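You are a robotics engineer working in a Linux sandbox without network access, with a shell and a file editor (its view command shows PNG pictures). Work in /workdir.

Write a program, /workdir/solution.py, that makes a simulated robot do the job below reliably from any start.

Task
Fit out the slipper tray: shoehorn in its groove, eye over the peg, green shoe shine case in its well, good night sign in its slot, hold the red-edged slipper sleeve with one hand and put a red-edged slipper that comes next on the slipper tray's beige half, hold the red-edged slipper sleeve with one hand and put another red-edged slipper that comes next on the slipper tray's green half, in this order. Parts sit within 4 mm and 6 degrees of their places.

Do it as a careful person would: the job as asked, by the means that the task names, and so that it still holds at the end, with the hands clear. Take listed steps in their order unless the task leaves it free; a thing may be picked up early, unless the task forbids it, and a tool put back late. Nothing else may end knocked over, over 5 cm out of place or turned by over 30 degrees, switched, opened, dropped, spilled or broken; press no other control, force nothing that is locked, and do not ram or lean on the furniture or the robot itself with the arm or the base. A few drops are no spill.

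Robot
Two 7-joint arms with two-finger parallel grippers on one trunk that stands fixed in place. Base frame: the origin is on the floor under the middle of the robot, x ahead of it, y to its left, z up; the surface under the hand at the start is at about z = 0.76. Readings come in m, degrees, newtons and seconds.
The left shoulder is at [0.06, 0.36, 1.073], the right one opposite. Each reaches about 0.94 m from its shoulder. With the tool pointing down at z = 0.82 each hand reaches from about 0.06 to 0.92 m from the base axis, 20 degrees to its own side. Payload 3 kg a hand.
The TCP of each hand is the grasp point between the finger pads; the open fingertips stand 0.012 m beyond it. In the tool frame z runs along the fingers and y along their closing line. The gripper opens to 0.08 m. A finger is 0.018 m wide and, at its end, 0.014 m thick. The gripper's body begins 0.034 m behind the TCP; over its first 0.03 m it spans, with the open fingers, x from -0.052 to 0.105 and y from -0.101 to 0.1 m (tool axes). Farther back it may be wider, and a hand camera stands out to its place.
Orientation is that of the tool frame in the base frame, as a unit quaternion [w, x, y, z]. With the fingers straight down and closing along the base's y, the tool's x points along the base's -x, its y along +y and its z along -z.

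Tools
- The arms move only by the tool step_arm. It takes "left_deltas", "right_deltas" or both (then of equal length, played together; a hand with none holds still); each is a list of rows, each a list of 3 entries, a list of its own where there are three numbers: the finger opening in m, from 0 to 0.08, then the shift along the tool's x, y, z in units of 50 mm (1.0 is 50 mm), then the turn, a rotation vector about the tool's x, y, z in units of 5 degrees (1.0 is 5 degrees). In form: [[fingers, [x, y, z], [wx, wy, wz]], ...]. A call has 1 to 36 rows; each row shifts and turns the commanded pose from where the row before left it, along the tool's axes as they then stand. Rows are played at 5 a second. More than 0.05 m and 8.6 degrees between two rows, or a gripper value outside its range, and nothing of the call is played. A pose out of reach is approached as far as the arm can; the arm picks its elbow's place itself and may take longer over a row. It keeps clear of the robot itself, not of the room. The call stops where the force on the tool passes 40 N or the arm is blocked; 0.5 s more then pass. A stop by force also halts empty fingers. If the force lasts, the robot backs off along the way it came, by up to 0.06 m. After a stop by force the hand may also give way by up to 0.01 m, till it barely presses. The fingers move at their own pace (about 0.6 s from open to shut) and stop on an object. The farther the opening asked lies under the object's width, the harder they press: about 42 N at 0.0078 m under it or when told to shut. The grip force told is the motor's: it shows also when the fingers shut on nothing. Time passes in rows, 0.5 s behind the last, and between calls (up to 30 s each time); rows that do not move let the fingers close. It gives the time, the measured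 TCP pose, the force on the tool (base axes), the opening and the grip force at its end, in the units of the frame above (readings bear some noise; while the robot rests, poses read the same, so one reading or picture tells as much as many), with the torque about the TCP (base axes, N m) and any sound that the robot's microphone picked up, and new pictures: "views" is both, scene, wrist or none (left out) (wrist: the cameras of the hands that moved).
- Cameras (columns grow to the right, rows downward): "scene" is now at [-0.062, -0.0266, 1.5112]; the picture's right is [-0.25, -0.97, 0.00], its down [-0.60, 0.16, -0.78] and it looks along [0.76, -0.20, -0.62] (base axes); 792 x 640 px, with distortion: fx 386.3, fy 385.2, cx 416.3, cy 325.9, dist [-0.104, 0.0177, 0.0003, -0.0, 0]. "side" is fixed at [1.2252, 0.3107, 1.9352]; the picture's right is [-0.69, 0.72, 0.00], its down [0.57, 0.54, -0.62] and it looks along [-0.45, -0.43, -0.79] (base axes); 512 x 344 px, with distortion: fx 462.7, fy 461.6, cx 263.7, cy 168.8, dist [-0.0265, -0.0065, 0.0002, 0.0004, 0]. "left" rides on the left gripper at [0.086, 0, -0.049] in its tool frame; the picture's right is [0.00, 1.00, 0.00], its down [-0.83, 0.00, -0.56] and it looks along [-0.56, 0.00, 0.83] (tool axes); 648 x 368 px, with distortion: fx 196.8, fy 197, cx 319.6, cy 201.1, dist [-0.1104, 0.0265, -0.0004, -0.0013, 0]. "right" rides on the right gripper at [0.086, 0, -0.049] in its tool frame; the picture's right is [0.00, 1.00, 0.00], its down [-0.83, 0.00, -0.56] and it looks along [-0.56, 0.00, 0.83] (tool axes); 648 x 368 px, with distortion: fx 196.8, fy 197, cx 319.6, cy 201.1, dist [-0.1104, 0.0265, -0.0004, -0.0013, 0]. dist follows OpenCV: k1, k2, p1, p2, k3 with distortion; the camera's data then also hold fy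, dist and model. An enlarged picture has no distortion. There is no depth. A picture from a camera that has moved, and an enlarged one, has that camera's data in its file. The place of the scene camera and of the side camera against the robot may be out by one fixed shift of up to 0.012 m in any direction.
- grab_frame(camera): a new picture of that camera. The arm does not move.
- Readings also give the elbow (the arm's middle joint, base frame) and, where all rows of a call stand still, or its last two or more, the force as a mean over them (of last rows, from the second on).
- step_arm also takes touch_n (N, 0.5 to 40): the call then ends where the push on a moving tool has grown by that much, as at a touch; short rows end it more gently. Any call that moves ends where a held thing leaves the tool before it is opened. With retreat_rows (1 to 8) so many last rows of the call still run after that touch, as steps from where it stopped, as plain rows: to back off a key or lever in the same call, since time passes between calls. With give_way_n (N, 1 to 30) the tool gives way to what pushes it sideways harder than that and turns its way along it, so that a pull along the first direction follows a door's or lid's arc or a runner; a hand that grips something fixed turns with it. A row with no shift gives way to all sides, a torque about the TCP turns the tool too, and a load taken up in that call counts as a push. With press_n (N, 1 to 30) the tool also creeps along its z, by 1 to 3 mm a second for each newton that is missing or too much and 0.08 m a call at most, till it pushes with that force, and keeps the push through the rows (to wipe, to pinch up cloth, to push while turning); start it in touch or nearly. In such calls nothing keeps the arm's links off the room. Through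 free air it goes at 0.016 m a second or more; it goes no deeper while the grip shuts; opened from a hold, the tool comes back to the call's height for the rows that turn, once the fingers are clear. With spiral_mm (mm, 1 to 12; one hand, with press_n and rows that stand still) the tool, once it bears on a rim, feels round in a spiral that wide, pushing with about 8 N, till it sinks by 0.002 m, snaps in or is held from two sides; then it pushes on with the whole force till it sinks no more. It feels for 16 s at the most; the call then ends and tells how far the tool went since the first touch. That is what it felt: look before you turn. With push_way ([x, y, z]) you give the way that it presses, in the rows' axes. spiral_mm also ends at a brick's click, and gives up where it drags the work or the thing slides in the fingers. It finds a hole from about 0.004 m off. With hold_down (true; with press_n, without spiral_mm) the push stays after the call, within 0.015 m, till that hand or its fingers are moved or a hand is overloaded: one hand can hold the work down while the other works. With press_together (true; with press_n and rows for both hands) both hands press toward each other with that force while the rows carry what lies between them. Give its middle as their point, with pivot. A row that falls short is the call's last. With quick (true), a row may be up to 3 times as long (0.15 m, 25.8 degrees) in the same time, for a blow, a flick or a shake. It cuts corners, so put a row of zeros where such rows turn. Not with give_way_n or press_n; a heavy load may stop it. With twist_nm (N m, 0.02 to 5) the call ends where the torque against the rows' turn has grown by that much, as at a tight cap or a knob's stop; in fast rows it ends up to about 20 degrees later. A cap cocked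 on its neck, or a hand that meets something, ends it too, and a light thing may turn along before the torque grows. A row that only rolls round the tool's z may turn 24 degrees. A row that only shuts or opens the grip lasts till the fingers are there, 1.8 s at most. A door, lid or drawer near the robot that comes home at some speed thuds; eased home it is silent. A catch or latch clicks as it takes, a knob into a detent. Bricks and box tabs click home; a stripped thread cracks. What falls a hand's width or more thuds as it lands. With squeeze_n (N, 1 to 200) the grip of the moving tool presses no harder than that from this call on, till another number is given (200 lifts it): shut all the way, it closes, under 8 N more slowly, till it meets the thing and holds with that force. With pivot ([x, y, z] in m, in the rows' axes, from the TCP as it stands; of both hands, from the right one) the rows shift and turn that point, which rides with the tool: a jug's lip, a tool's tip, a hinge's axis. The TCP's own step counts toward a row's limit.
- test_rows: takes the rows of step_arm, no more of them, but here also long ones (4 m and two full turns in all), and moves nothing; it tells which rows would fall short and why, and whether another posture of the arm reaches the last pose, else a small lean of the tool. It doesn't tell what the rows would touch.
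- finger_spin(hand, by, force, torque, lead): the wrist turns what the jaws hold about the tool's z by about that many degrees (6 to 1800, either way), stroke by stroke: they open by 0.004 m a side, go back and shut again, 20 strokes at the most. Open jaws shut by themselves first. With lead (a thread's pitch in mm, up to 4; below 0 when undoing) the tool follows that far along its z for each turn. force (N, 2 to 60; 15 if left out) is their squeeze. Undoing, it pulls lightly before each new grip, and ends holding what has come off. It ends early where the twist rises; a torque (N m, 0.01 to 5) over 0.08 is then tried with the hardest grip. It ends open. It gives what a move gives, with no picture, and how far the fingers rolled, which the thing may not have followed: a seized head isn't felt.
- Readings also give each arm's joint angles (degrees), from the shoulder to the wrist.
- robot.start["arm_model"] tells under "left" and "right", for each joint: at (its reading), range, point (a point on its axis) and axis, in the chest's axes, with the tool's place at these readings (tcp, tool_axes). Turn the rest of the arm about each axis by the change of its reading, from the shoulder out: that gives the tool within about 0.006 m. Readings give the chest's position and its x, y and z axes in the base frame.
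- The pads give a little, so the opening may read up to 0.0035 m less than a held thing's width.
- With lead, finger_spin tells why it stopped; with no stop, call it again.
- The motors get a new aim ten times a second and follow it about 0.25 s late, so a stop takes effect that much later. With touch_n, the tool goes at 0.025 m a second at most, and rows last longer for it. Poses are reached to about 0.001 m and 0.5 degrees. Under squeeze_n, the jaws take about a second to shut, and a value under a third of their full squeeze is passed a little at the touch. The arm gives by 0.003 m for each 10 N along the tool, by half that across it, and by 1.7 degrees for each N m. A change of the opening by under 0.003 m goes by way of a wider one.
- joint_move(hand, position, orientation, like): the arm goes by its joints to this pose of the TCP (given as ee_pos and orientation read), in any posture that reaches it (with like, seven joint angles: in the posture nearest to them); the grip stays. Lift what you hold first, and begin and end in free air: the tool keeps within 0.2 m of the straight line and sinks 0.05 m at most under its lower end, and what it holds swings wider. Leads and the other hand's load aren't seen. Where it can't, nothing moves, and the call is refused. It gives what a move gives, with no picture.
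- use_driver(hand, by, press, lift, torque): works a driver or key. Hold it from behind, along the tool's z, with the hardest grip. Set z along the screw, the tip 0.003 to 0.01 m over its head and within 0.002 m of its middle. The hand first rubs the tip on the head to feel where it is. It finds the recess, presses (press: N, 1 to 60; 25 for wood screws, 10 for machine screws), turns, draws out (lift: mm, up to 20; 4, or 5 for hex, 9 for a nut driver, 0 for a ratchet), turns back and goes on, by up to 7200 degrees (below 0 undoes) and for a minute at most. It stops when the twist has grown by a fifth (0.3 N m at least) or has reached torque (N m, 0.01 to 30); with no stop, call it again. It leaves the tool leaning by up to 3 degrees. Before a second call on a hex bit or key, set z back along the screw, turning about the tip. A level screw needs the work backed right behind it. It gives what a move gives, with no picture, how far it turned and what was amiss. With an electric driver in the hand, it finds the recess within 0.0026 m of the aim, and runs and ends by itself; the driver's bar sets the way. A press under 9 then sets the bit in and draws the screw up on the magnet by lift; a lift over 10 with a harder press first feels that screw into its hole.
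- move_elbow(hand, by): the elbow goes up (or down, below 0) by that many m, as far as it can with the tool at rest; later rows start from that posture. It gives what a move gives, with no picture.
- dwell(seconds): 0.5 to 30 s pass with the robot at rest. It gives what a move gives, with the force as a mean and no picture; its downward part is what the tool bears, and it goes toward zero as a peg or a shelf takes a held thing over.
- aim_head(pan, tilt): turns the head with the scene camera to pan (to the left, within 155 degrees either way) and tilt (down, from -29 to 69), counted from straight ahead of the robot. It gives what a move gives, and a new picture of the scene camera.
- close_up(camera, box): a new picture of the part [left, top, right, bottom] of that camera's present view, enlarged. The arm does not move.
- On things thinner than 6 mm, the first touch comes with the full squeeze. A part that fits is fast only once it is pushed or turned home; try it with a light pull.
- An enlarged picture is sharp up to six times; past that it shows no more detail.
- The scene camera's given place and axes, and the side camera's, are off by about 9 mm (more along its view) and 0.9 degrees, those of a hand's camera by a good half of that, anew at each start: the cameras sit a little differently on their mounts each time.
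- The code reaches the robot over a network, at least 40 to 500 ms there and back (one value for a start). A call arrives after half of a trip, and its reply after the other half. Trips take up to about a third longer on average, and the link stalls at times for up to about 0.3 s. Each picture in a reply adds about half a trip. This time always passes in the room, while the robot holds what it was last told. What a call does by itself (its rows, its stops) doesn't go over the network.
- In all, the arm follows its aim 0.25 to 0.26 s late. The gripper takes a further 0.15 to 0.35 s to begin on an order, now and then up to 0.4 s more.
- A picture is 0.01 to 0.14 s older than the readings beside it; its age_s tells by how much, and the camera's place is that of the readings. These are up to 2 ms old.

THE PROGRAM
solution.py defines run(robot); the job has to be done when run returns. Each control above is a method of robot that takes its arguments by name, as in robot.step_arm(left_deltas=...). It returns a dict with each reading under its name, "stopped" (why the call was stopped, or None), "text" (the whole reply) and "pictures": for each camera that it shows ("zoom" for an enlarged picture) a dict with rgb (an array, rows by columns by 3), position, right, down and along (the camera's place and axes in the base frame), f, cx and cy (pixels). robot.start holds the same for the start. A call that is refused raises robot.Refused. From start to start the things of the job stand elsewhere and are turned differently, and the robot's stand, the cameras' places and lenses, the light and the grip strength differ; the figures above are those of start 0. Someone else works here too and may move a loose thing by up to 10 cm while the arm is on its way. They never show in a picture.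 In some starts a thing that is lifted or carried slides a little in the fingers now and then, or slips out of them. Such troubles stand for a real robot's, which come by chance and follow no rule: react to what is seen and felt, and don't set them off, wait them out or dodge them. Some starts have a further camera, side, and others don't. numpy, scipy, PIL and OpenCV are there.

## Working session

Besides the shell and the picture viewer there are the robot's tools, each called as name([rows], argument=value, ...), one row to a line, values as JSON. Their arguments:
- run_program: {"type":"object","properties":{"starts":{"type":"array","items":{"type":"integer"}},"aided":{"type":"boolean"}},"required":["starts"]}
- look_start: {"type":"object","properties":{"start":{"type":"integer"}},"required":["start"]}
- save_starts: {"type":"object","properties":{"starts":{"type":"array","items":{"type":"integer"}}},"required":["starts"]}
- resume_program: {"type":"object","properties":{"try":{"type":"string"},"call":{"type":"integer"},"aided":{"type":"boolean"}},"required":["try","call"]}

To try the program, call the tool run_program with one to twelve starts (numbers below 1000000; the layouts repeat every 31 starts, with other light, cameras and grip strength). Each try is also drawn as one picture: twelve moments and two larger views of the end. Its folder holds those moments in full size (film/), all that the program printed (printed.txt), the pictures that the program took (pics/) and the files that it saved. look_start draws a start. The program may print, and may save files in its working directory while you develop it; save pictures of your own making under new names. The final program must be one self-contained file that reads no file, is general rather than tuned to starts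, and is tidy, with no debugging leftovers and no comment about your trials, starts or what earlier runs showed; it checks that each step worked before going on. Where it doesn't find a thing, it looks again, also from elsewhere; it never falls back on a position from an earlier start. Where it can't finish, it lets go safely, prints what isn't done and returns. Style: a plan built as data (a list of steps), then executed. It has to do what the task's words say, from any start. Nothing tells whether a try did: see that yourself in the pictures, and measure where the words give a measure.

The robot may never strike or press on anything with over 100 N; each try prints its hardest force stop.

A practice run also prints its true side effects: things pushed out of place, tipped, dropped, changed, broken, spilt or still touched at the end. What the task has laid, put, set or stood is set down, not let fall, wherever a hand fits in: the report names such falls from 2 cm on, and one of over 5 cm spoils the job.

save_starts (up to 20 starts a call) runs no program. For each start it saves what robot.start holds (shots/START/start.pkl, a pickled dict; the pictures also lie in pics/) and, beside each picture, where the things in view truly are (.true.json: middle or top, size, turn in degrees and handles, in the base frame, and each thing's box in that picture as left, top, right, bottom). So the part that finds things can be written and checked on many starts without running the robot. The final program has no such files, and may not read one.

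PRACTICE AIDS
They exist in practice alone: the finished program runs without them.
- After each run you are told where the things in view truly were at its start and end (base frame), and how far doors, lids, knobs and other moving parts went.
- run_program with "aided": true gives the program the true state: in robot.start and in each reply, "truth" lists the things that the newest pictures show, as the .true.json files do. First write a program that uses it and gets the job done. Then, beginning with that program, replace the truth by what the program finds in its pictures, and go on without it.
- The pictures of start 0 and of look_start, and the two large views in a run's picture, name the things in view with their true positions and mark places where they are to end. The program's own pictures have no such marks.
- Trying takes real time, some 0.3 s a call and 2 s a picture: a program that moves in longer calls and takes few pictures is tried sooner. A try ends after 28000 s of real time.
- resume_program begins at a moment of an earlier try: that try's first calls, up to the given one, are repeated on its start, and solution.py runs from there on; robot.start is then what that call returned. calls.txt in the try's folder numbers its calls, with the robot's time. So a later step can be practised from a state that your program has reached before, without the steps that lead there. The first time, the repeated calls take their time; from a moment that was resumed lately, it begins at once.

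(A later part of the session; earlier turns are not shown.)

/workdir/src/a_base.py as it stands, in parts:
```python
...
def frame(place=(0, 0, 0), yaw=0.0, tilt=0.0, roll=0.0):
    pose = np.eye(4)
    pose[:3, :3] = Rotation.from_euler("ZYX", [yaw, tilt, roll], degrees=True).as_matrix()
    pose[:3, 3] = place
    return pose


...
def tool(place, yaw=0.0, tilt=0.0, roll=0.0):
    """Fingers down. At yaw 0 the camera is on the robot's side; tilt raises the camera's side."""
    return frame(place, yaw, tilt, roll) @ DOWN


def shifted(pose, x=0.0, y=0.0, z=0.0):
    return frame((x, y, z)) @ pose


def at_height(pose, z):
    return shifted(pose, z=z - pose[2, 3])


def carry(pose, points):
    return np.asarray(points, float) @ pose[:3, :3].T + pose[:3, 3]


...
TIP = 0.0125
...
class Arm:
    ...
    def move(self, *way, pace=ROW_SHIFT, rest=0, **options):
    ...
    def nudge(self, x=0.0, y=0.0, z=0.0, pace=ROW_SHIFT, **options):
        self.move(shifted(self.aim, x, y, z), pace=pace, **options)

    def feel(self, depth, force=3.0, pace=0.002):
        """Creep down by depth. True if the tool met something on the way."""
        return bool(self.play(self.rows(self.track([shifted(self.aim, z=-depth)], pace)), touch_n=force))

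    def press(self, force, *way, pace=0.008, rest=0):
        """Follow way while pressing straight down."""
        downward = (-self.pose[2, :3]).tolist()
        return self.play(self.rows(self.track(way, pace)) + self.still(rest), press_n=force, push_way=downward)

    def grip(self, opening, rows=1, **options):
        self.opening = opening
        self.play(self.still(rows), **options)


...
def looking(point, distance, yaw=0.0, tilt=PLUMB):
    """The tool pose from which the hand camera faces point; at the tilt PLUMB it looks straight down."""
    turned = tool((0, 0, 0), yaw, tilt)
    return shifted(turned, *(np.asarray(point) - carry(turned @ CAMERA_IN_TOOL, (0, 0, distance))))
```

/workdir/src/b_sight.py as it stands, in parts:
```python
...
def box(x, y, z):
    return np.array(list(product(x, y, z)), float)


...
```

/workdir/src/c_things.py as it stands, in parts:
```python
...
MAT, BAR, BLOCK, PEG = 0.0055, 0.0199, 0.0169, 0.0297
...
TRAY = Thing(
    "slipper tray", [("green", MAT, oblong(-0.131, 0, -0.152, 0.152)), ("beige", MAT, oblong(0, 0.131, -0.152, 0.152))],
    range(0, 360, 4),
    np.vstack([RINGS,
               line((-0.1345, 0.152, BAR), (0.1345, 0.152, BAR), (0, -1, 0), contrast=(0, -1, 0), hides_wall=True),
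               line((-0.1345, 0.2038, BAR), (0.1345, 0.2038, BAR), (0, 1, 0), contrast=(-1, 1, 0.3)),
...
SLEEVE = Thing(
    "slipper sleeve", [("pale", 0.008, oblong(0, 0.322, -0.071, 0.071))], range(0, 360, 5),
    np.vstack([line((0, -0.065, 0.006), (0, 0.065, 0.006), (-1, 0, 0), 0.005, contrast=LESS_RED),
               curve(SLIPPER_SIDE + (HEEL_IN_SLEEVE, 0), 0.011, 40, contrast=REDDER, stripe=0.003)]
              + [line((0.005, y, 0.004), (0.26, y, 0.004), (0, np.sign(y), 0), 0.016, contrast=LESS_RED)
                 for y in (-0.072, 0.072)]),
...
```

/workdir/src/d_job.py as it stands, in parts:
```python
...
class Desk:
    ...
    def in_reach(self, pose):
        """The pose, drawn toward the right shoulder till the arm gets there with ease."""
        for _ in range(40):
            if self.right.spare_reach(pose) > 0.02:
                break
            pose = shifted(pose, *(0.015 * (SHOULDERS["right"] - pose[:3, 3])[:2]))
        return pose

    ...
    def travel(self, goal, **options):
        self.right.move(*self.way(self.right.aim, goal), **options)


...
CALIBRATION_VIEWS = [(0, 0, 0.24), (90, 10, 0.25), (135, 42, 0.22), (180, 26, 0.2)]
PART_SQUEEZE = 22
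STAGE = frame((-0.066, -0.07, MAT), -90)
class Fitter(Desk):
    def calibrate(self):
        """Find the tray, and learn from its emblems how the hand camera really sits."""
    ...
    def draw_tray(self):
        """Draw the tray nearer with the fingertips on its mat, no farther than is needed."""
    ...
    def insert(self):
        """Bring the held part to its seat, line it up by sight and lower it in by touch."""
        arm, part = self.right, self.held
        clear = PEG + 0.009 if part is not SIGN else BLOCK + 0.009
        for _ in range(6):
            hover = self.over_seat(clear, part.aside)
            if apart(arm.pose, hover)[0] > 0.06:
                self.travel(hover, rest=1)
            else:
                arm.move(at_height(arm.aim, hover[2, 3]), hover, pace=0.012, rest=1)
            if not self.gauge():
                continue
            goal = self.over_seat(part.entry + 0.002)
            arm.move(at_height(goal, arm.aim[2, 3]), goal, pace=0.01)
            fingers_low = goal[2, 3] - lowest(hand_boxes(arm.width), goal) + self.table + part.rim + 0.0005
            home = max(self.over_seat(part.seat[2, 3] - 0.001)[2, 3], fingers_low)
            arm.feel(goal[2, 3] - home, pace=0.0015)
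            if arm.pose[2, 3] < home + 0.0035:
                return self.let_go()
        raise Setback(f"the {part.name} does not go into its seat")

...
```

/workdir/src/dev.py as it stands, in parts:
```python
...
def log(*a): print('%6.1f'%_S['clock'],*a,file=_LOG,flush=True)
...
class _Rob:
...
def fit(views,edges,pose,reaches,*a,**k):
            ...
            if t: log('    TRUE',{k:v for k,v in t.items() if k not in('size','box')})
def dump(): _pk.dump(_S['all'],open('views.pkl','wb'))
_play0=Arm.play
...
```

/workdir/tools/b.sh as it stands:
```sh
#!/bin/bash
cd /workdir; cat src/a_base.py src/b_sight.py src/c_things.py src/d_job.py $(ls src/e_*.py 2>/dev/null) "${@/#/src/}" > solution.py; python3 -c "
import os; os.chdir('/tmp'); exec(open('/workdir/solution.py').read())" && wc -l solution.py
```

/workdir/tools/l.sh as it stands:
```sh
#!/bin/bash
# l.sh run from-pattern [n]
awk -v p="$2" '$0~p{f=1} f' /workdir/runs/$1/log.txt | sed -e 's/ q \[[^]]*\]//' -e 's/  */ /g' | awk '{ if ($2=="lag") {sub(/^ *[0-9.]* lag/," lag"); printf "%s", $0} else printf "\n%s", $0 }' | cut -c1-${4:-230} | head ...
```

```bash
cd /workdir; python3 - <<'E'
def sub(f,a,b,cnt=1):
    s=open(f).read(); assert a in s,(f,a); open(f,'w').write(s.replace(a,b,cnt))
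D='src/d_job.py'
sub(D,'''            arm.move(at_height(goal, arm.aim[2, 3]), goal, pace=0.01)
''','''            arm.move(at_height(goal, arm.aim[2, 3]), goal, pace=0.01)
            arm.trim(goal)
''')
sub(D,'PART_SQUEEZE = 22','PART_SQUEEZE = 35')
sub('src/a_base.py','''    def feel(''','''    def trim(self, goal):
        """Take out the last millimetre or two beside goal."""
        for _ in range(2):
            miss = (goal - self.pose)[:2, 3]
            if norm(miss) > 0.0008:
                self.nudge(*(0.8 * miss))

    def feel(''')
sub('src/dev.py',"def dump():",'''def slips():
    out=[]
    for t in _S['truth'].get('red-edged slipper',[]):
        cs=np.array(t['corners']); i=min((norm(cs[i]-cs[(i+1)%4]),i) for i in range(4))[1]
        heel=(cs[i]+cs[(i+1)%4])/2; toe=(cs[(i+2)%4]+cs[(i+3)%4])/2; u=toe-heel
        out.append((heel,np.degrees(np.arctan2(u[1],u[0]))))
        log('    SLIP heel',heel*1e3,'toe',toe*1e3,'yaw %.1f'%out[-1][1],'mid',t['centre'],'roll %.0f'%(1e3*(cs[i]-cs[(i+1)%4])[2]))
    t=_S['truth'].get('red-edged slipper sleeve')
    if t: log('    SLEEVE',t['centre'],np.round(np.array(t.get('corners',[0]))*1e3).astype(int).tolist())
    return out
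def dump():''')
E
cat > src/t_slip.py <<'E'
def run(robot):
    job=Fitter(_Rob(robot)); R,L=job.right,job.left
    def look(p=None):
        job.look(p); return slips()
    try:
        job.calibrate(); job.draw_tray(); R.opening=0.
        S=job.places[SLEEVE]
        job.travel(job.in_reach(looking(carry(S,(0.13,0,0)),0.3,-30,28)),rest=1)
        V=job.look(); S,sh=fit(V,SLEEVE.edges,S,(0.008,0.004,0.002),tolerance=0.0008); slips()
        ty=job.places[TRAY][1,3]; H={-0.175:0.0068}.get(round(ty,3),0.0068)
        L.opening=0.03; spot=S@tool((0.284,0,0.045),180)
        job.travel(S@tool((-0.08,0,0.13),180,30))
        L.move(shifted(spot,z=0.1),spot); L.feel(0.04,pace=0.004); L.press(6,rest=4); L.opening=0.; L.press(6,rest=6)
        up=S[:3,:3]@(0.02,0,0.08); L.nudge(*up,pace=0.015); L.nudge(*(S[:3,:3]@(0.05,0,0)),pace=0.015)
        R.move(S@tool((0.04,0,0.11),180,30),rest=1)
        sl=look(carry(S,box((0.05,0.2),(-0.07,0.07),(0,0.02)))); heel,yaw=max(sl,key=lambda s:s[0][2])
        F=frame((*heel[:2],job.table),yaw)
        R.move(F@tool((-0.065,0,0.038),180,30)); look(); R.move(F@tool((0.014,0,0.038),180,30),pace=0.012); look()
        R.feel(0.025,force=2); R.press(7,rest=4); R.press(7,shifted(R.aim,*(F[:3,:3]@(-0.085,0,0))),pace=0.006)
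        R.nudge(*(F[:3,:3]@(-0.01,0,0.02)),pace=0.01); R.nudge(z=0.05); look()
        F=F@frame((-0.085,0,0))
        for k,x in enumerate((0.066,-0.066)):
            R.opening=0.08
            job.travel(F@tool((0,0,0.07)),rest=1)
            sl=[s for s in look(carry(F,box((-0.015,0.06),(-0.045,0.045),(0,0.01)))) if s[0][0]<0.68]; heel,yaw=max(sl,key=lambda s:s[0][2])
            F=frame((*heel[:2],job.table),yaw); g=F@tool((0,0,TIP+(H if k==0 else 0)))
            R.move(shifted(g,z=0.016),pace=0.02); R.trim(g); R.feel(0.016+0.001*k); look()
            R.grip(0.,rows=6,squeeze_n=22); look()
            R.nudge(*(F[:3,:3]@(-0.01,0,0.015)),pace=0.008); look()
            R.nudge(*(F[:3,:3]@(-0.12,0,0.055)),pace=0.015); look()
            R.nudge(*(F[:3,:3]@(-0.16,0,0.10)),pace=0.02); look()
            G=job.places[TRAY]@frame((x,-0.129,MAT),90)@tool((0,0,TIP+0.002))
            R.move(at_height(G,R.aim[2,3]),pace=0.025); look()
            R.move(shifted(G,z=0.05),pace=0.02); look()
            R.move(G,pace=0.012); look()
            R.grip(0.08,rows=3); R.nudge(z=0.05,pace=0.02); look()
            R.move(job.in_reach(looking(carry(job.places[TRAY],(x,-0.02,0)),0.25,90,20)),rest=1); look()
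        job.travel(job.in_reach(looking(carry(S,(0.0,0,0)),0.3,45,10)),rest=1); look()
        L.nudge(*(S[:3,:3]@(-0.07,0,0)),pace=0.015); look(); L.nudge(z=-0.085,pace=0.015); L.grip(0.04,rows=3); L.nudge(z=0.1); look()
    except Exception: log(_tb.format_exc()); print(_tb.format_exc())
    dump()
E
tools/b.sh dev.py t_slip.py
```

```text
1053 solution.py
```

run_program(starts=[14,19,18,13], aided=true)

```text
start 14: the program ran to its end; ended at 38 s after 20 calls; force stops 0; side effects: none; picture: runs/024_start14/film.png
truly, at the start (base frame, m): shoehorn middle [0.488, -0.075, 0.768], turned 0.0 degrees; shoe shine case middle [0.546, -0.014, 0.773], turned 5.0 degrees; good night sign middle [0.614, -0.085, 0.792], turned -103.0 degrees; red-edged slipper middle [0.59, 0.246, 0.773]; red-edged slipper sleeve middle [0.59, 0.224, 0.769]; slipper tray's beige half top [0.89, -0.174, 0.765], turned -90.0 degrees; red-edged slipper middle [0.59, 0.245, 0.764]; slipper tray's green half top [0.759, -0.174, 0.765], turned -90.0 degrees; sign holder middle [0.614, -0.085, 0.767], turned -103.0 degrees; coaster middle [0.76, 0.295, 0.763], turned -90.0 degrees; sponge middle [0.755, 0.13, 0.776]; coaster middle [0.76, 0.42, 0.763], turned -90.0 degrees; slipper sleeve middle [0.774, -0.509, 0.769]; slipper tray middle [0.834, -0.15, 0.775], turned -90.0 degrees; grey-edged slipper middle [0.776, -0.53, 0.776]; grey-edged slipper middle [0.774, -0.53, 0.764]
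truly, at the end (base frame, m): shoehorn middle [0.488, -0.075, 0.768], turned 0.0 degrees; shoe shine case middle [0.546, -0.014, 0.773], turned 5.0 degrees; good night sign middle [0.614, -0.085, 0.792], turned -103.0 degrees; red-edged slipper middle [0.59, 0.246, 0.773]; red-edged slipper sleeve middle [0.59, 0.224, 0.769]; slipper tray's beige half top [0.854, -0.174, 0.765], turned -91.0 degrees; red-edged slipper middle [0.59, 0.245, 0.764]; slipper tray's green half top [0.723, -0.173, 0.765], turned -91.0 degrees; sponge middle [0.755, 0.13, 0.776]; sign holder middle [0.614, -0.085, 0.767], turned -103.0 degrees; slipper tray middle [0.798, -0.15, 0.775], turned -91.0 degrees; coaster middle [0.76, 0.295, 0.763], turned -90.0 degrees; coaster middle [0.76, 0.42, 0.763], turned -90.0 degrees; wooden tray middle [0.99, 0.265, 0.791], turned -90.0 degrees
Traceback (most recent call last):
  File "solution.py", line 1020, in run
    job.travel(job.in_reach(looking(carry(S,(0.13,0,0)),0.3,-30,28)),rest=1)
    ~~~~~~~~~~^^^^^^^^^^^^^^^^^^^^^^^^^^^^^^^^^^^^^^^^^^^^^^^^^^^^^^^^^^^^^^
  File "solution.py", line 685, in travel
    self.right.move(*self.way(self.right.aim, goal), **options)
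    ~~~~~~~~~~~~~~~^^^^^^^^^^^^^^^^^^^^^^^^^^^^^^^^^^^^^^^^^^^^
  File "solution.py", line 161, in move
    raise Setback(f"the {self.side} arm did not arrive: {stopped or 'out of reach'}")
<run_path>.Setback: the right arm did not arrive: out of reach

start 19: the program ran to its end; ended at 65 s after 43 calls; force stops 0; side effects: none; picture: runs/024_start19/film.png
truly, at the start (base frame, m): shoehorn middle [0.472, -0.092, 0.768], turned 4.0 degrees; shoe shine case middle [0.621, -0.246, 0.773], turned 51.0 degrees; good night sign middle [0.596, -0.052, 0.792], turned -99.0 degrees; red-edged slipper middle [0.59, 0.245, 0.764]; red-edged slipper sleeve middle [0.59, 0.224, 0.769]; slipper tray's beige half top [0.89, -0.174, 0.765], turned -90.0 degrees; red-edged slipper middle [0.59, 0.246, 0.773]; slipper tray's green half top [0.759, -0.174, 0.765], turned -90.0 degrees; sponge middle [0.755, 0.13, 0.776]; sign holder middle [0.596, -0.052, 0.767], turned -99.0 degrees; coaster middle [0.76, 0.295, 0.763], turned -90.0 degrees; slipper tray middle [0.834, -0.15, 0.775], turned -90.0 degrees; coaster middle [0.76, 0.42, 0.763], turned -90.0 degrees
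truly, at the end (base frame, m): shoehorn middle [0.472, -0.092, 0.768], turned 4.0 degrees; shoe shine case middle [0.616, -0.246, 0.773], turned 50.0 degrees; good night sign middle [0.596, -0.052, 0.792], turned -99.0 degrees; red-edged slipper middle [0.59, 0.245, 0.764]; red-edged slipper sleeve middle [0.59, 0.224, 0.769]; slipper tray's beige half top [0.852, -0.175, 0.765], turned -91.0 degrees; red-edged slipper middle [0.59, 0.246, 0.773]; slipper tray's green half top [0.721, -0.172, 0.765], turned -91.0 degrees; slipper tray middle [0.796, -0.149, 0.775], turned -91.0 degrees; sign holder middle [0.596, -0.052, 0.767], turned -99.0 degrees; sponge middle [0.755, 0.13, 0.776]; slipper sleeve middle [0.774, -0.509, 0.769]; grey-edged slipper middle [0.776, -0.53, 0.776]; grey-edged slipper middle [0.774, -0.531, 0.764]; coaster middle [0.76, 0.42, 0.763], turned -90.0 degrees; water bottle middle [1.1, -0.37, 0.847], turned -110.0 degrees
Traceback (most recent call last):
  File "solution.py", line 1018, in run
    job.calibrate(); job.draw_tray(); R.opening=0.
                     ~~~~~~~~~~~~~^^
  File "solution.py", line 782, in draw_tray
    raise Setback("the tray does not come within reach")
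<run_path>.Setback: the tray does not come within reach

start 18: the program ran to its end; ended at 110 s after 61 calls; force stops 0; side effects: sign holder tipped; turndown sleeve is still touched; picture: runs/024_start18/film.png
truly, at the start (base frame, m): shoehorn middle [0.556, -0.119, 0.768], turned -171.0 degrees; shoe shine case middle [0.601, -0.33, 0.773], turned 72.0 degrees; good night sign middle [0.638, -0.186, 0.792], turned -106.0 degrees; red-edged slipper middle [0.59, 0.145, 0.764]; red-edged slipper sleeve middle [0.59, 0.124, 0.769]; slipper tray's beige half top [0.89, -0.274, 0.765], turned -90.0 degrees; red-edged slipper middle [0.59, 0.146, 0.773]; slipper tray's green half top [0.759, -0.274, 0.765], turned -90.0 degrees; coaster middle [0.76, 0.195, 0.763], turned -90.0 degrees; coaster middle [0.76, 0.32, 0.763], turned -90.0 degrees; sponge middle [0.755, 0.03, 0.776]; sign holder middle [0.638, -0.186, 0.767], turned -106.0 degrees; wooden tray middle [0.99, 0.165, 0.791], turned -90.0 degrees
truly, at the end (base frame, m): shoehorn middle [0.556, -0.12, 0.768], turned -170.0 degrees; shoe shine case middle [0.601, -0.33, 0.773], turned 72.0 degrees; good night sign middle [0.68, -0.192, 0.773], turned -91.0 degrees; red-edged slipper middle [0.778, -0.326, 0.779]; red-edged slipper sleeve middle [0.789, -0.335, 0.781]; slipper tray's beige half top [0.865, -0.274, 0.765], turned -91.0 degrees; red-edged slipper middle [0.78, -0.327, 0.77]; slipper tray's green half top [0.734, -0.273, 0.765], turned -91.0 degrees; slipper tray middle [0.809, -0.249, 0.775], turned -91.0 degrees; coaster middle [0.76, 0.32, 0.763], turned -90.0 degrees; slipper sleeve middle [0.774, -0.609, 0.769]; coaster middle [0.76, 0.195, 0.763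], turned -90.0 degrees; slipper sleeve middle [0.95, -0.629, 0.769]; grey-edged slipper middle [0.776, -0.63, 0.776]; water bottle middle [1.1, -0.47, 0.847], turned -110.0 degrees; grey-edged slipper middle [0.774, -0.63, 0.764]
Traceback (most recent call last):
  File "solution.py", line 1047, in run
    R.move(G,pace=0.012); look()
    ~~~~~~^^^^^^^^^^^^^^
  File "solution.py", line 161, in move
    raise Setback(f"the {self.side} arm did not arrive: {stopped or 'out of reach'}")
<run_path>.Setback: the right arm did not arrive: out of reach

start 13: the program ran to its end; ended at 102 s after 59 calls; force stops 0; side effects: turndown sleeve is still touched; picture: runs/024_start13/film.png
truly, at the start (base frame, m): shoehorn middle [0.538, -0.203, 0.768], turned -165.0 degrees; shoe shine case middle [0.63, -0.301, 0.773], turned -82.0 degrees; good night sign middle [0.632, -0.166, 0.792], turned -97.0 degrees; red-edged slipper middle [0.59, 0.096, 0.773]; red-edged slipper sleeve middle [0.59, 0.074, 0.769]; slipper tray's beige half top [0.89, -0.324, 0.765], turned -90.0 degrees; red-edged slipper middle [0.59, 0.095, 0.764]; slipper tray's green half top [0.759, -0.324, 0.765], turned -90.0 degrees; sign holder middle [0.632, -0.166, 0.767], turned -97.0 degrees
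truly, at the end (base frame, m): shoehorn middle [0.538, -0.203, 0.768], turned -165.0 degrees; shoe shine case middle [0.63, -0.301, 0.773], turned -82.0 degrees; good night sign middle [0.632, -0.166, 0.792], turned -97.0 degrees; red-edged slipper middle [0.584, 0.099, 0.782]; red-edged slipper sleeve middle [0.589, 0.159, 0.799]; slipper tray's beige half top [0.875, -0.324, 0.765], turned -91.0 degrees; red-edged slipper middle [0.587, 0.158, 0.782]; slipper tray's green half top [0.744, -0.322, 0.765], turned -91.0 degrees; sign holder middle [0.632, -0.166, 0.767], turned -97.0 degrees; sponge middle [0.755, -0.02, 0.776]; coaster middle [0.76, 0.27, 0.763], turned -90.0 degrees; coaster middle [0.76, 0.145, 0.763], turned -90.0 degrees; slipper tray middle [0.819, -0.299, 0.775], turned -91.0 degrees; wooden tray middle [0.99, 0.115, 0.791], turned -90.0 degrees
Traceback (most recent call last):
  File "solution.py", line 1041, in run
    R.nudge(*(F[:3,:3]@(-0.01,0,0.015)),pace=0.008); look()
    ~~~~~~~^^^^^^^^^^^^^^^^^^^^^^^^^^^^^^^^^^^^^^^^
  File "solution.py", line 164, in nudge
    self.move(shifted(self.aim, x, y, z), pace=pace, **options)
    ~~~~~~~~~^^^^^^^^^^^^^^^^^^^^^^^^^^^^^^^^^^^^^^^^^^^^^^^^^^
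  File "solution.py", line 161, in move
    raise Setback(f"the {self.side} arm did not arrive: {stopped or 'out of reach'}")
<run_path>.Setback: the right arm did not arrive: stopped in row 3 (right hand): the held thing left the tool; the commanded pose is now the measured one
```

```bash
cd /workdir; sed -i "s/| cut -c1-/| sed -e 's,STOP stopped in,STOP,' -e 's,the force on the tool changed by as mu[a-z]*,touch,' -e 's,(right hand): ,,' | cut -c1-/" tools/l.sh; tools/l.sh 024_start18 "<run" 100 170 | sed 's/lag.*//' | grep -v "^ *$" | cut -c1-170 | tail -72
```

```text
 40.2 SLIP heel [590. 10. 763.] toe [590. 256. 765.] yaw 90.0 mid [0.59, 0.145, 0.764] roll 0
 40.2 SLIP heel [590. 11. 771.] toe [590. 257. 775.5] yaw 90.0 mid [0.59, 0.146, 0.773] roll -2
 40.2 SLEEVE [0.59, 0.124, 0.769] [[663, -30, 760], [663, 282, 760], [517, 282, 760], [517, -30, 761]]
 43.6 #22 move<travel<run r 8 [ 590.5 -118.8 888.8 -90.1 30. 0.1] F [0.2, -0.5, -0.1] w0.1  
 47.9 #23 move<run<<module> l 14 [593.9 246.6 806.7 -90.2 -0.1 0.2] F [-0.8, -0.1, 0.4] w30.0  
 49.9 #24 feel<run<<module> l 11 [593.4 245.3 790.7 -90.2 -0.1 0.2] F [0.2, -0.3, 0.6] w30.0 STOP row 6 (left hand): touch  
 51.4 #25 press<run<<module> l 4 [593.2 245.3 790.1 -90.2 -0.2 0.2] F [-0.7, 0.4, 5.9] w30.0  
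 58.1 #26 press<run<<module> l 6 [593.1 244.8 790.4 -90.2 -0.2 0.3] F [1.1, -0.1, 4.6] w2.0  
 60.0 #27 move<nudge<run l 6 [593.2 262.9 867.6 -90.3 -0.2 0. ] F [-0.1, 0.3, -1.0] w2.0  
 61.5 #28 move<nudge<run l 4 [593. 315.4 865.8 -90.3 -0.2 -0.1] F [0.3, -0.3, -0.4] w2.0  
 63.8 #29 move<run<<module> r 4 [590.4 2.2 870.3 -90.1 30. 0.1] F [0.7, -0.1, -0.3] w0.1  
 63.8 SLIP heel [590. 77.5 764. ] toe [593. 320.5 804. ] yaw 89.3 mid [0.592, 0.211, 0.784] roll 0
 63.8 SLIP heel [590. 77.5 770. ] toe [593. 319.5 812. ] yaw 89.3 mid [0.592, 0.21, 0.793] roll 0
 63.8 SLEEVE [0.592, 0.2, 0.804] [[653, 49, 782], [655, 352, 828], [530, 352, 830], [528, 50, 783]]
 65.6 #32 move<run<<module> r 2 [589.5 12.2 797.3 -90.4 30. 0.2] F [0.0, 0.1, 1.1] w0.1  
 65.6 SLIP heel [590. 77.5 764. ] toe [593. 320.5 804. ] yaw 89.3 mid [0.592, 0.211, 0.784] roll 0
 65.6 SLIP heel [590. 77.5 770. ] toe [593. 319.5 812.5] yaw 89.3 mid [0.592, 0.21, 0.793] roll 0
 65.6 SLEEVE [0.592, 0.2, 0.804] [[652, 48, 783], [655, 352, 828], [530, 352, 830], [529, 50, 783]]
 68.0 #34 move<run<<module> r 7 [590.3 89.6 799.3 -90.6 29.8 0.2] F [0.4, -0.1, 0.3] w0.1  
 68.0 SLIP heel [590. 79. 764.] toe [592.5 321.5 804. ] yaw 89.4 mid [0.592, 0.212, 0.784] roll 0
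 68.0 SLIP heel [590. 78.5 770. ] toe [592.5 320.5 812. ] yaw 89.4 mid [0.592, 0.211, 0.793] roll 0
 68.0 SLEEVE [0.593, 0.205, 0.803] [[620, 57, 775], [655, 353, 829], [530, 353, 832], [552, 55, 772]]
 70.6 #36 feel<run<<module> r 13 [590.3 89.3 788.2 -90.6 30. 0.2] F [0.8, 0.9, 1.7] w0.1 STOP row 8 touch  
 72.1 #37 press<run<<module> r 4 [591.4 90. 786.5 -90.5 30.1 0.3] F [-1.6, 0.2, 7.2] w0.1  
 75.8 #38 press<run<<module> r 15 [590.2 4.4 786.8 -90.5 30. 0.4] F [0.0, 0.9, 7.6] w0.1  
 77.1 #39 move<nudge<run r 3 [589.5 -5.4 804.1 -90.6 30. 0.2] F [0.5, 0.4, -1.1] w0.1  
 78.4 #40 move<nudge<run r 2 [589.7 -4.8 855.2 -90.6 30. 0.2] F [0.6, 0.9, 0.8] w0.1  
 78.4 SLIP heel [588. -8.5 771. ] toe [592.5 237.5 775. ] yaw 89.0 mid [0.59, 0.126, 0.773] roll -2
 78.4 SLIP heel [588. -8.5 764. ] toe [592.5 237.5 765. ] yaw 89.0 mid [0.59, 0.126, 0.764] roll 0
 78.4 SLEEVE [0.593, 0.125, 0.781] [[623, -32, 771], [658, 276, 777], [527, 277, 781], [554, -31, 768]]
 84.2 #42 move<travel<run r 24 [588.6 -8.8 828.4 89.4 0. 0.2] F [-0.4, 0.6, 0.6] w80.0  
 84.2 SLIP heel [600. -7.5 771. ] toe [587.5 238. 775. ] yaw 92.9 mid [0.593, 0.127, 0.773] roll -2
 84.2 SLIP heel [600. -7.5 763. ] toe [587. 238. 765.] yaw 93.0 mid [0.593, 0.127, 0.764] roll 0
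 84.2 SLEEVE [0.596, 0.122, 0.776] [[664, -27, 773], [649, 281, 779], [520, 272, 785], [543, -32, 778]]
 86.0 #45 move<run<<module> r 2 [599.2 -8.6 795.1 92.8 0.1 0.2] F [-0.2, 0.2, 0.2] w80.0  
 86.9 #46 move<nudge<trim r 1 [599.4 -7.8 794.6 92.6 -0. 0.3] F [0.4, 0.4, 0.4] w80.0  
 89.2 #47 feel<run<<module> r 9 [600.9 -6.5 783.3 92.6 -0. 0.3] F [0.1, -0.5, 0.9] w80.0 STOP row 8 touch  
 89.2 SLIP heel [600. -7.5 770. ] toe [587. 238. 775.5] yaw 93.0 mid [0.593, 0.128, 0.773] roll -2
 89.2 SLIP heel [600.5 -7. 763. ] toe [587. 239. 765.] yaw 93.1 mid [0.593, 0.128, 0.764] roll 0
 89.2 SLEEVE [0.596, 0.121, 0.773] [[666, -25, 768], [649, 281, 781], [520, 271, 786], [541, -31, 770]]
 94.4 #49 grip<run<<module> r 6 [600.7 -6.2 785.3 93. -0.2 0.1] F [0.4, 0.7, 5.0] w1.7  
 94.4 SLIP heel [598.5 -1. 769. ] toe [576.5 243.5 775. ] yaw 95.1 mid [0.586, 0.133, 0.773] roll 0
 94.4 SLIP heel [599. -1. 763.] toe [578.5 244.5 765. ] yaw 94.8 mid [0.588, 0.133, 0.764] roll 0
 94.4 SLEEVE [0.59, 0.123, 0.776] [[647, -24, 760], [641, 282, 778], [512, 269, 782], [558, -28, 769]]
 96.1 #51 move<nudge<run r 3 [599.4 -16.8 796.9 92.9 -0.1 0.2] F [0.3, -0.1, -0.3] w1.7  
 96.1 SLIP heel [599. -11.5 771. ] toe [579. 233.5 775. ] yaw 94.7 mid [0.588, 0.123, 0.773] roll -2
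 96.1 SLIP heel [599.5 -11.5 763. ] toe [582. 234. 765.] yaw 94.1 mid [0.59, 0.123, 0.764] roll 0
 96.1 SLEEVE [0.591, 0.113, 0.778] [[646, -36, 763], [644, 271, 777], [515, 260, 780], [557, -40, 761]]
 98.9 #53 move<nudge<run r 9 [ 606.3 -134.9 853.5 93. -0.1 0.2] F [0.5, -0.4, -1.3] w1.7  
 98.9 SLIP heel [ 611.5 -139.5 810. ] toe [593. 103. 774.5] yaw 94.4 mid [0.601, -0.006, 0.79] roll 0
 98.9 SLIP heel [ 611. -141. 804.] toe [596. 102.5 766.5] yaw 93.5 mid [0.603, -0.008, 0.782] roll 0
 98.9 SLEEVE [0.603, -0.014, 0.8] [[648, -154, 829], [659, 139, 769], [529, 131, 777], [574, -167, 811]]
 101.9 #55 move<nudge<run r 10 [ 615.4 -294.6 953.1 93. -0.1 0.1] F [0.2, 0.4, 0.0] w1.7  
 101.9 SLIP heel [ 621.5 -306. 916. ] toe [ 575. -101.5 787.5] yaw 102.8 mid [0.596, -0.194, 0.845] roll 6
 101.9 SLIP heel [ 621. -310. 911.] toe [ 578. -106. 779.5] yaw 101.9 mid [0.598, -0.199, 0.838] roll 6
 101.9 SLEEVE [0.6, -0.2, 0.86] [[661, -310, 928], [639, -67, 767], [511, -83, 786], [591, -340, 924]]
 105.5 #57 move<run<<module> r 11 [ 860.6 -401.2 952.3 89.5 0.2 -0. ] F [0.8, 1.0, -0.5] w1.7  
 105.5 SLIP heel [ 883. -404. 918.] toe [ 708. -286. 789.] yaw 146.0 mid [0.786, -0.338, 0.846] roll 20
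 105.5 SLIP heel [ 876. -412.5 914.5] toe [ 717. -282.5 778.5] yaw 140.7 mid [0.789, -0.342, 0.839] roll 15
 105.5 SLEEVE [0.794, -0.341, 0.86] [[911, -415, 924], [744, -217, 765], [650, -304, 791], [874, -445, 933]]
 107.9 #59 move<run<<module> r 7 [ 862.9 -404.4 833.3 89.5 0.2 -0. ] F [-0.5, 0.4, 0.7] w1.7  
 107.9 SLIP heel [ 881. -411. 795.] toe [ 691. -256. 779.] yaw 140.8 mid [0.777, -0.326, 0.786] roll 4
 107.9 SLIP heel [ 882.5 -414. 789. ] toe [ 694.5 -256.5 771. ] yaw 140.0 mid [0.779, -0.328, 0.777] roll 4
 107.9 SLEEVE [0.788, -0.334, 0.792] [[917, -416, 793], [714, -191, 774], [631, -289, 783], [885, -447, 799]]
 110.0 #61 move<run<<module> r 5 [ 862.6 -403.5 793. 89.6 -0. -0.2] F [0.1, 0.5, 3.8] w1.7  
 110.0 Traceback (most recent call last):
 File "solution.py", line 1047, in run
 R.move(G,pace=0.012); look()
 ~~~~~~^^^^^^^^^^^^^^
 File "solution.py", line 161, in move
 raise Setback(f"the {self.side} arm did not arrive: {stopped or 'out of reach'}")
<run_path>.Setback: the right arm did not arrive: out of reach
```

```bash
cd /workdir; tools/l.sh 024_start13 "<run" 100 170 | sed 's/lag.*//' | tail -24;  tools/l.sh 024_start19 "draw_tray" 100 170 | sed 's/lag.*//' | grep "press\|fit"; tail -12 runs/024_start14/log.txt | grep "#" | sed 's/  */ /g'
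```

```text
 91.3 SLIP heel [588. 22. 764.] toe [589. 264.5 804.5] yaw 89.8 mid [0.589, 0.155, 0.784] roll 0
 91.3 SLEEVE [0.591, 0.154, 0.802] [[656, 4, 775], [650, 301, 838], [531, 301, 839], [527, 6, 774]]
 93.4 #53 move<run<<module> r 2 [588.3 -36.2 794.3 89.5 -0.1 0.1] F [-0.3, 0.2, -0.5] w80.0  
 94.3 #54 move<nudge<trim r 1 [588. -37.7 793.8 89.5 -0.1 0.1] F [0.0, 0.4, 0.2] w80.0  
 97.0 #55 feel<run<<module> r 9 [587.1 -37.1 777. 89.5 -0.1 0.1] F [0.0, 0.0, -0.8] w80.0  
 97.0 SLIP heel [588. -37.5 764. ] toe [590.5 206. 800. ] yaw 89.4 mid [0.589, 0.096, 0.783] roll 0
 97.0 SLIP heel [588. 22. 764.] toe [590. 265. 802.] yaw 89.5 mid [0.589, 0.155, 0.782] roll 0
 97.0 SLEEVE [0.592, 0.157, 0.8] [[658, 8, 771], [649, 302, 839], [532, 305, 837], [526, 10, 773]]
 99.8 #57 grip<run<<module> r 6 [587.5 -37. 777.9 89.5 -0.1 0.1] F [0.1, -0.2, 2.5] w67.9  
 99.8 SLIP heel [587.5 -37.5 764.5] toe [591. 207. 800.] yaw 89.2 mid [0.589, 0.097, 0.783] roll -1
 99.8 SLIP heel [588. 23. 763.5] toe [590.5 266. 802. ] yaw 89.4 mid [0.59, 0.156, 0.782] roll -1
 99.8 SLEEVE [0.592, 0.157, 0.8] [[658, 8, 771], [649, 303, 841], [532, 305, 837], [525, 11, 772]]
 101.6 #59 move<nudge<run r 3 [588.2 -41. 784. 89.5 -0.1 0.2] F [0.2, -1.7, 0.3] w38.0 STOP row 3 the held thing left the tool; the comma  
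 101.6 Traceback (most recent call last):
 File "solution.py", line 1041, in run
 R.nudge(*(F[:3,:3]@(-0.01,0,0.015)),pace=0.008); look()
 ~~~~~~~^^^^^^^^^^^^^^^^^^^^^^^^^^^^^^^^^^^^^^^^
 File "solution.py", line 164, in nudge
 self.move(shifted(self.aim, x, y, z), pace=pace, **options)
 ~~~~~~~~~^^^^^^^^^^^^^^^^^^^^^^^^^^^^^^^^^^^^^^^^^^^^^^^^^^
 File "solution.py", line 161, in move
 raise Setback(f"the {self.side} arm did not arrive: {stopped or 'out of reach'}")
<run_path>.Setback: the right arm did not arrive: stopped in row 3 the held thing left the tool; the commanded pose is now the measured one

 27.0 fit check_tray #13 share 0.93 change [-0.1 0.1 -0.1 -0. -0.1 0.1] at [ 825.3 -174. 760. -0. -0.1 0.1]
 32.2 #16 press<draw_tray<run r 2 [ 790.9 -141.5 778.7 180. 11.8 0.1] F [-3.2, -0.8, 5.7] w0.0  
 34.3 #17 press<draw_tray<run r 6 [ 748.9 -140.7 778.8 179.9 12.2 -0. ] F [2.2, -1.0, 4.9] w0.0  
 35.6 fit check_tray #19 share 0.58 change [ 0.8 0.2 -0. -0. -0. -0.9] at [ 787. -173.8 760.1 -0. -0. -0.8]
 35.6 fit check_tray #19 share 0.94 change [ 1.1 0.2 -0.1 -0. -0. -1.1] at [ 794.4 -173.8 760.1 -0. -0. -1. ]
 37.3 fit check_tray #21 share 0.92 change [-0.1 0.2 -0. -0. -0.1 0. ] at [ 794.3 -173.6 760.1 -0. -0.1 -1. ]
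 42.4 #24 press<draw_tray<run r 2 [ 759.8 -140.5 779.1 179.1 11.9 0. ] F [-2.7, -1.2, 5.9] w0.0  
 43.6 #25 press<draw_tray<run r 2 [ 748.3 -140.5 779. 179. 12.1 -0.1] F [2.1, 0.8, 4.4] w0.0  
 44.9 fit check_tray #27 share 0.94 change [ 5.5 0.3 -0.1 -0. -0. -0.1] at [ 790.8 -173.4 760.1 -0. -0. -1.1]
 46.9 fit check_tray #29 share 0.92 change [-0.2 0. -0.2 -0. -0. -0. ] at [ 790.5 -173.4 760. -0. -0. -1.1]
 51.9 #32 press<draw_tray<run r 2 [ 756.9 -139.9 778.9 178.6 12.1 -0. ] F [-0.6, 0.4, 3.8] w0.0  
 53.1 #33 press<draw_tray<run r 2 [ 746.9 -140. 778.8 178.6 12.2 -0. ] F [1.8, 0.5, 3.9] w0.0  
 54.5 fit check_tray #35 share 0.95 change [ 5.1 0.1 -0.2 -0. -0. -0. ] at [ 788.7 -173.4 759.9 -0. -0. -1.1]
 56.5 fit check_tray #37 share 0.92 change [ 0.2 -0.1 -0.1 -0. -0.1 -0. ] at [ 788.9 -173.5 760. -0. -0.1 -1.2]
 61.7 #40 press<draw_tray<run r 2 [ 754.6 -139.6 778.9 179.1 12.1 0. ] F [-2.4, -1.8, 4.8] w0.0  
 63.0 #41 press<draw_tray<run r 2 [ 746.7 -139.5 778.8 179. 12.2 -0.1] F [1.8, 0.8, 2.6] w0.0  
 64.3 fit check_tray #43 share 0.93 change [ 3.4 0.3 -0.1 -0. -0. -0. ] at [ 787.3 -173.2 760.1 -0. -0. -1.2]
```

```bash
cd /workdir; ls; ls src tools runs | head -120; wc -l src/*.py
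```

```text
data
exp1.py
lib0.py
log.txt
pics
runs
shots
solution.py
src
start0
tools
view
runs:
004_start4
005_start18
006_start18
007_start18
008_start0
008_start1
008_start2
008_start3
008_start4
008_start5
009_start0
009_start1
009_start2
009_start3
010_start14
011_start14
011_start19
011_start29
012_start29
013_start14
013_start19
013_start29
014_start19
015_start19
016_start14
017_start14
018_start14
019_start10
019_start11
019_start16
019_start21
019_start25
019_start26
019_start30
019_start6
019_start7
019_start9
020_start0
020_start11
020_start21
020_start6
021_start0
021_start11
021_start13
021_start21
021_start28
021_start6
022_start0
022_start11
022_start13
022_start23
022_start5
022_start6
023_start13
023_start6
024_start13
024_start14
024_start18
024_start19

src:
a_base.py
b_sight.py
c_things.py
d_job.py
dev.py
dev_head.py
exp_data.py
t_lat.py
t_rigid.py
t_slip.py

tools:
b.sh
cal1.py
cal2.py
dat.py
dv.py
fit_parts.py
fit_tray.py
geo.py
gf.py
k1.py
kin.py
l.sh
last.sh
lastn.sh
mont.py
summ.py
t1.py
t2.py
t3.py
t4.py
t5.py
t6.py
t7.py
tri.py
  197 src/a_base.py
  260 src/b_sight.py
  125 src/c_things.py
  348 src/d_job.py
   82 src/dev.py
    9 src/dev_head.py
   39 src/exp_data.py
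   12 src/t_lat.py
   15 src/t_rigid.py
   41 src/t_slip.py
 1128 total
```

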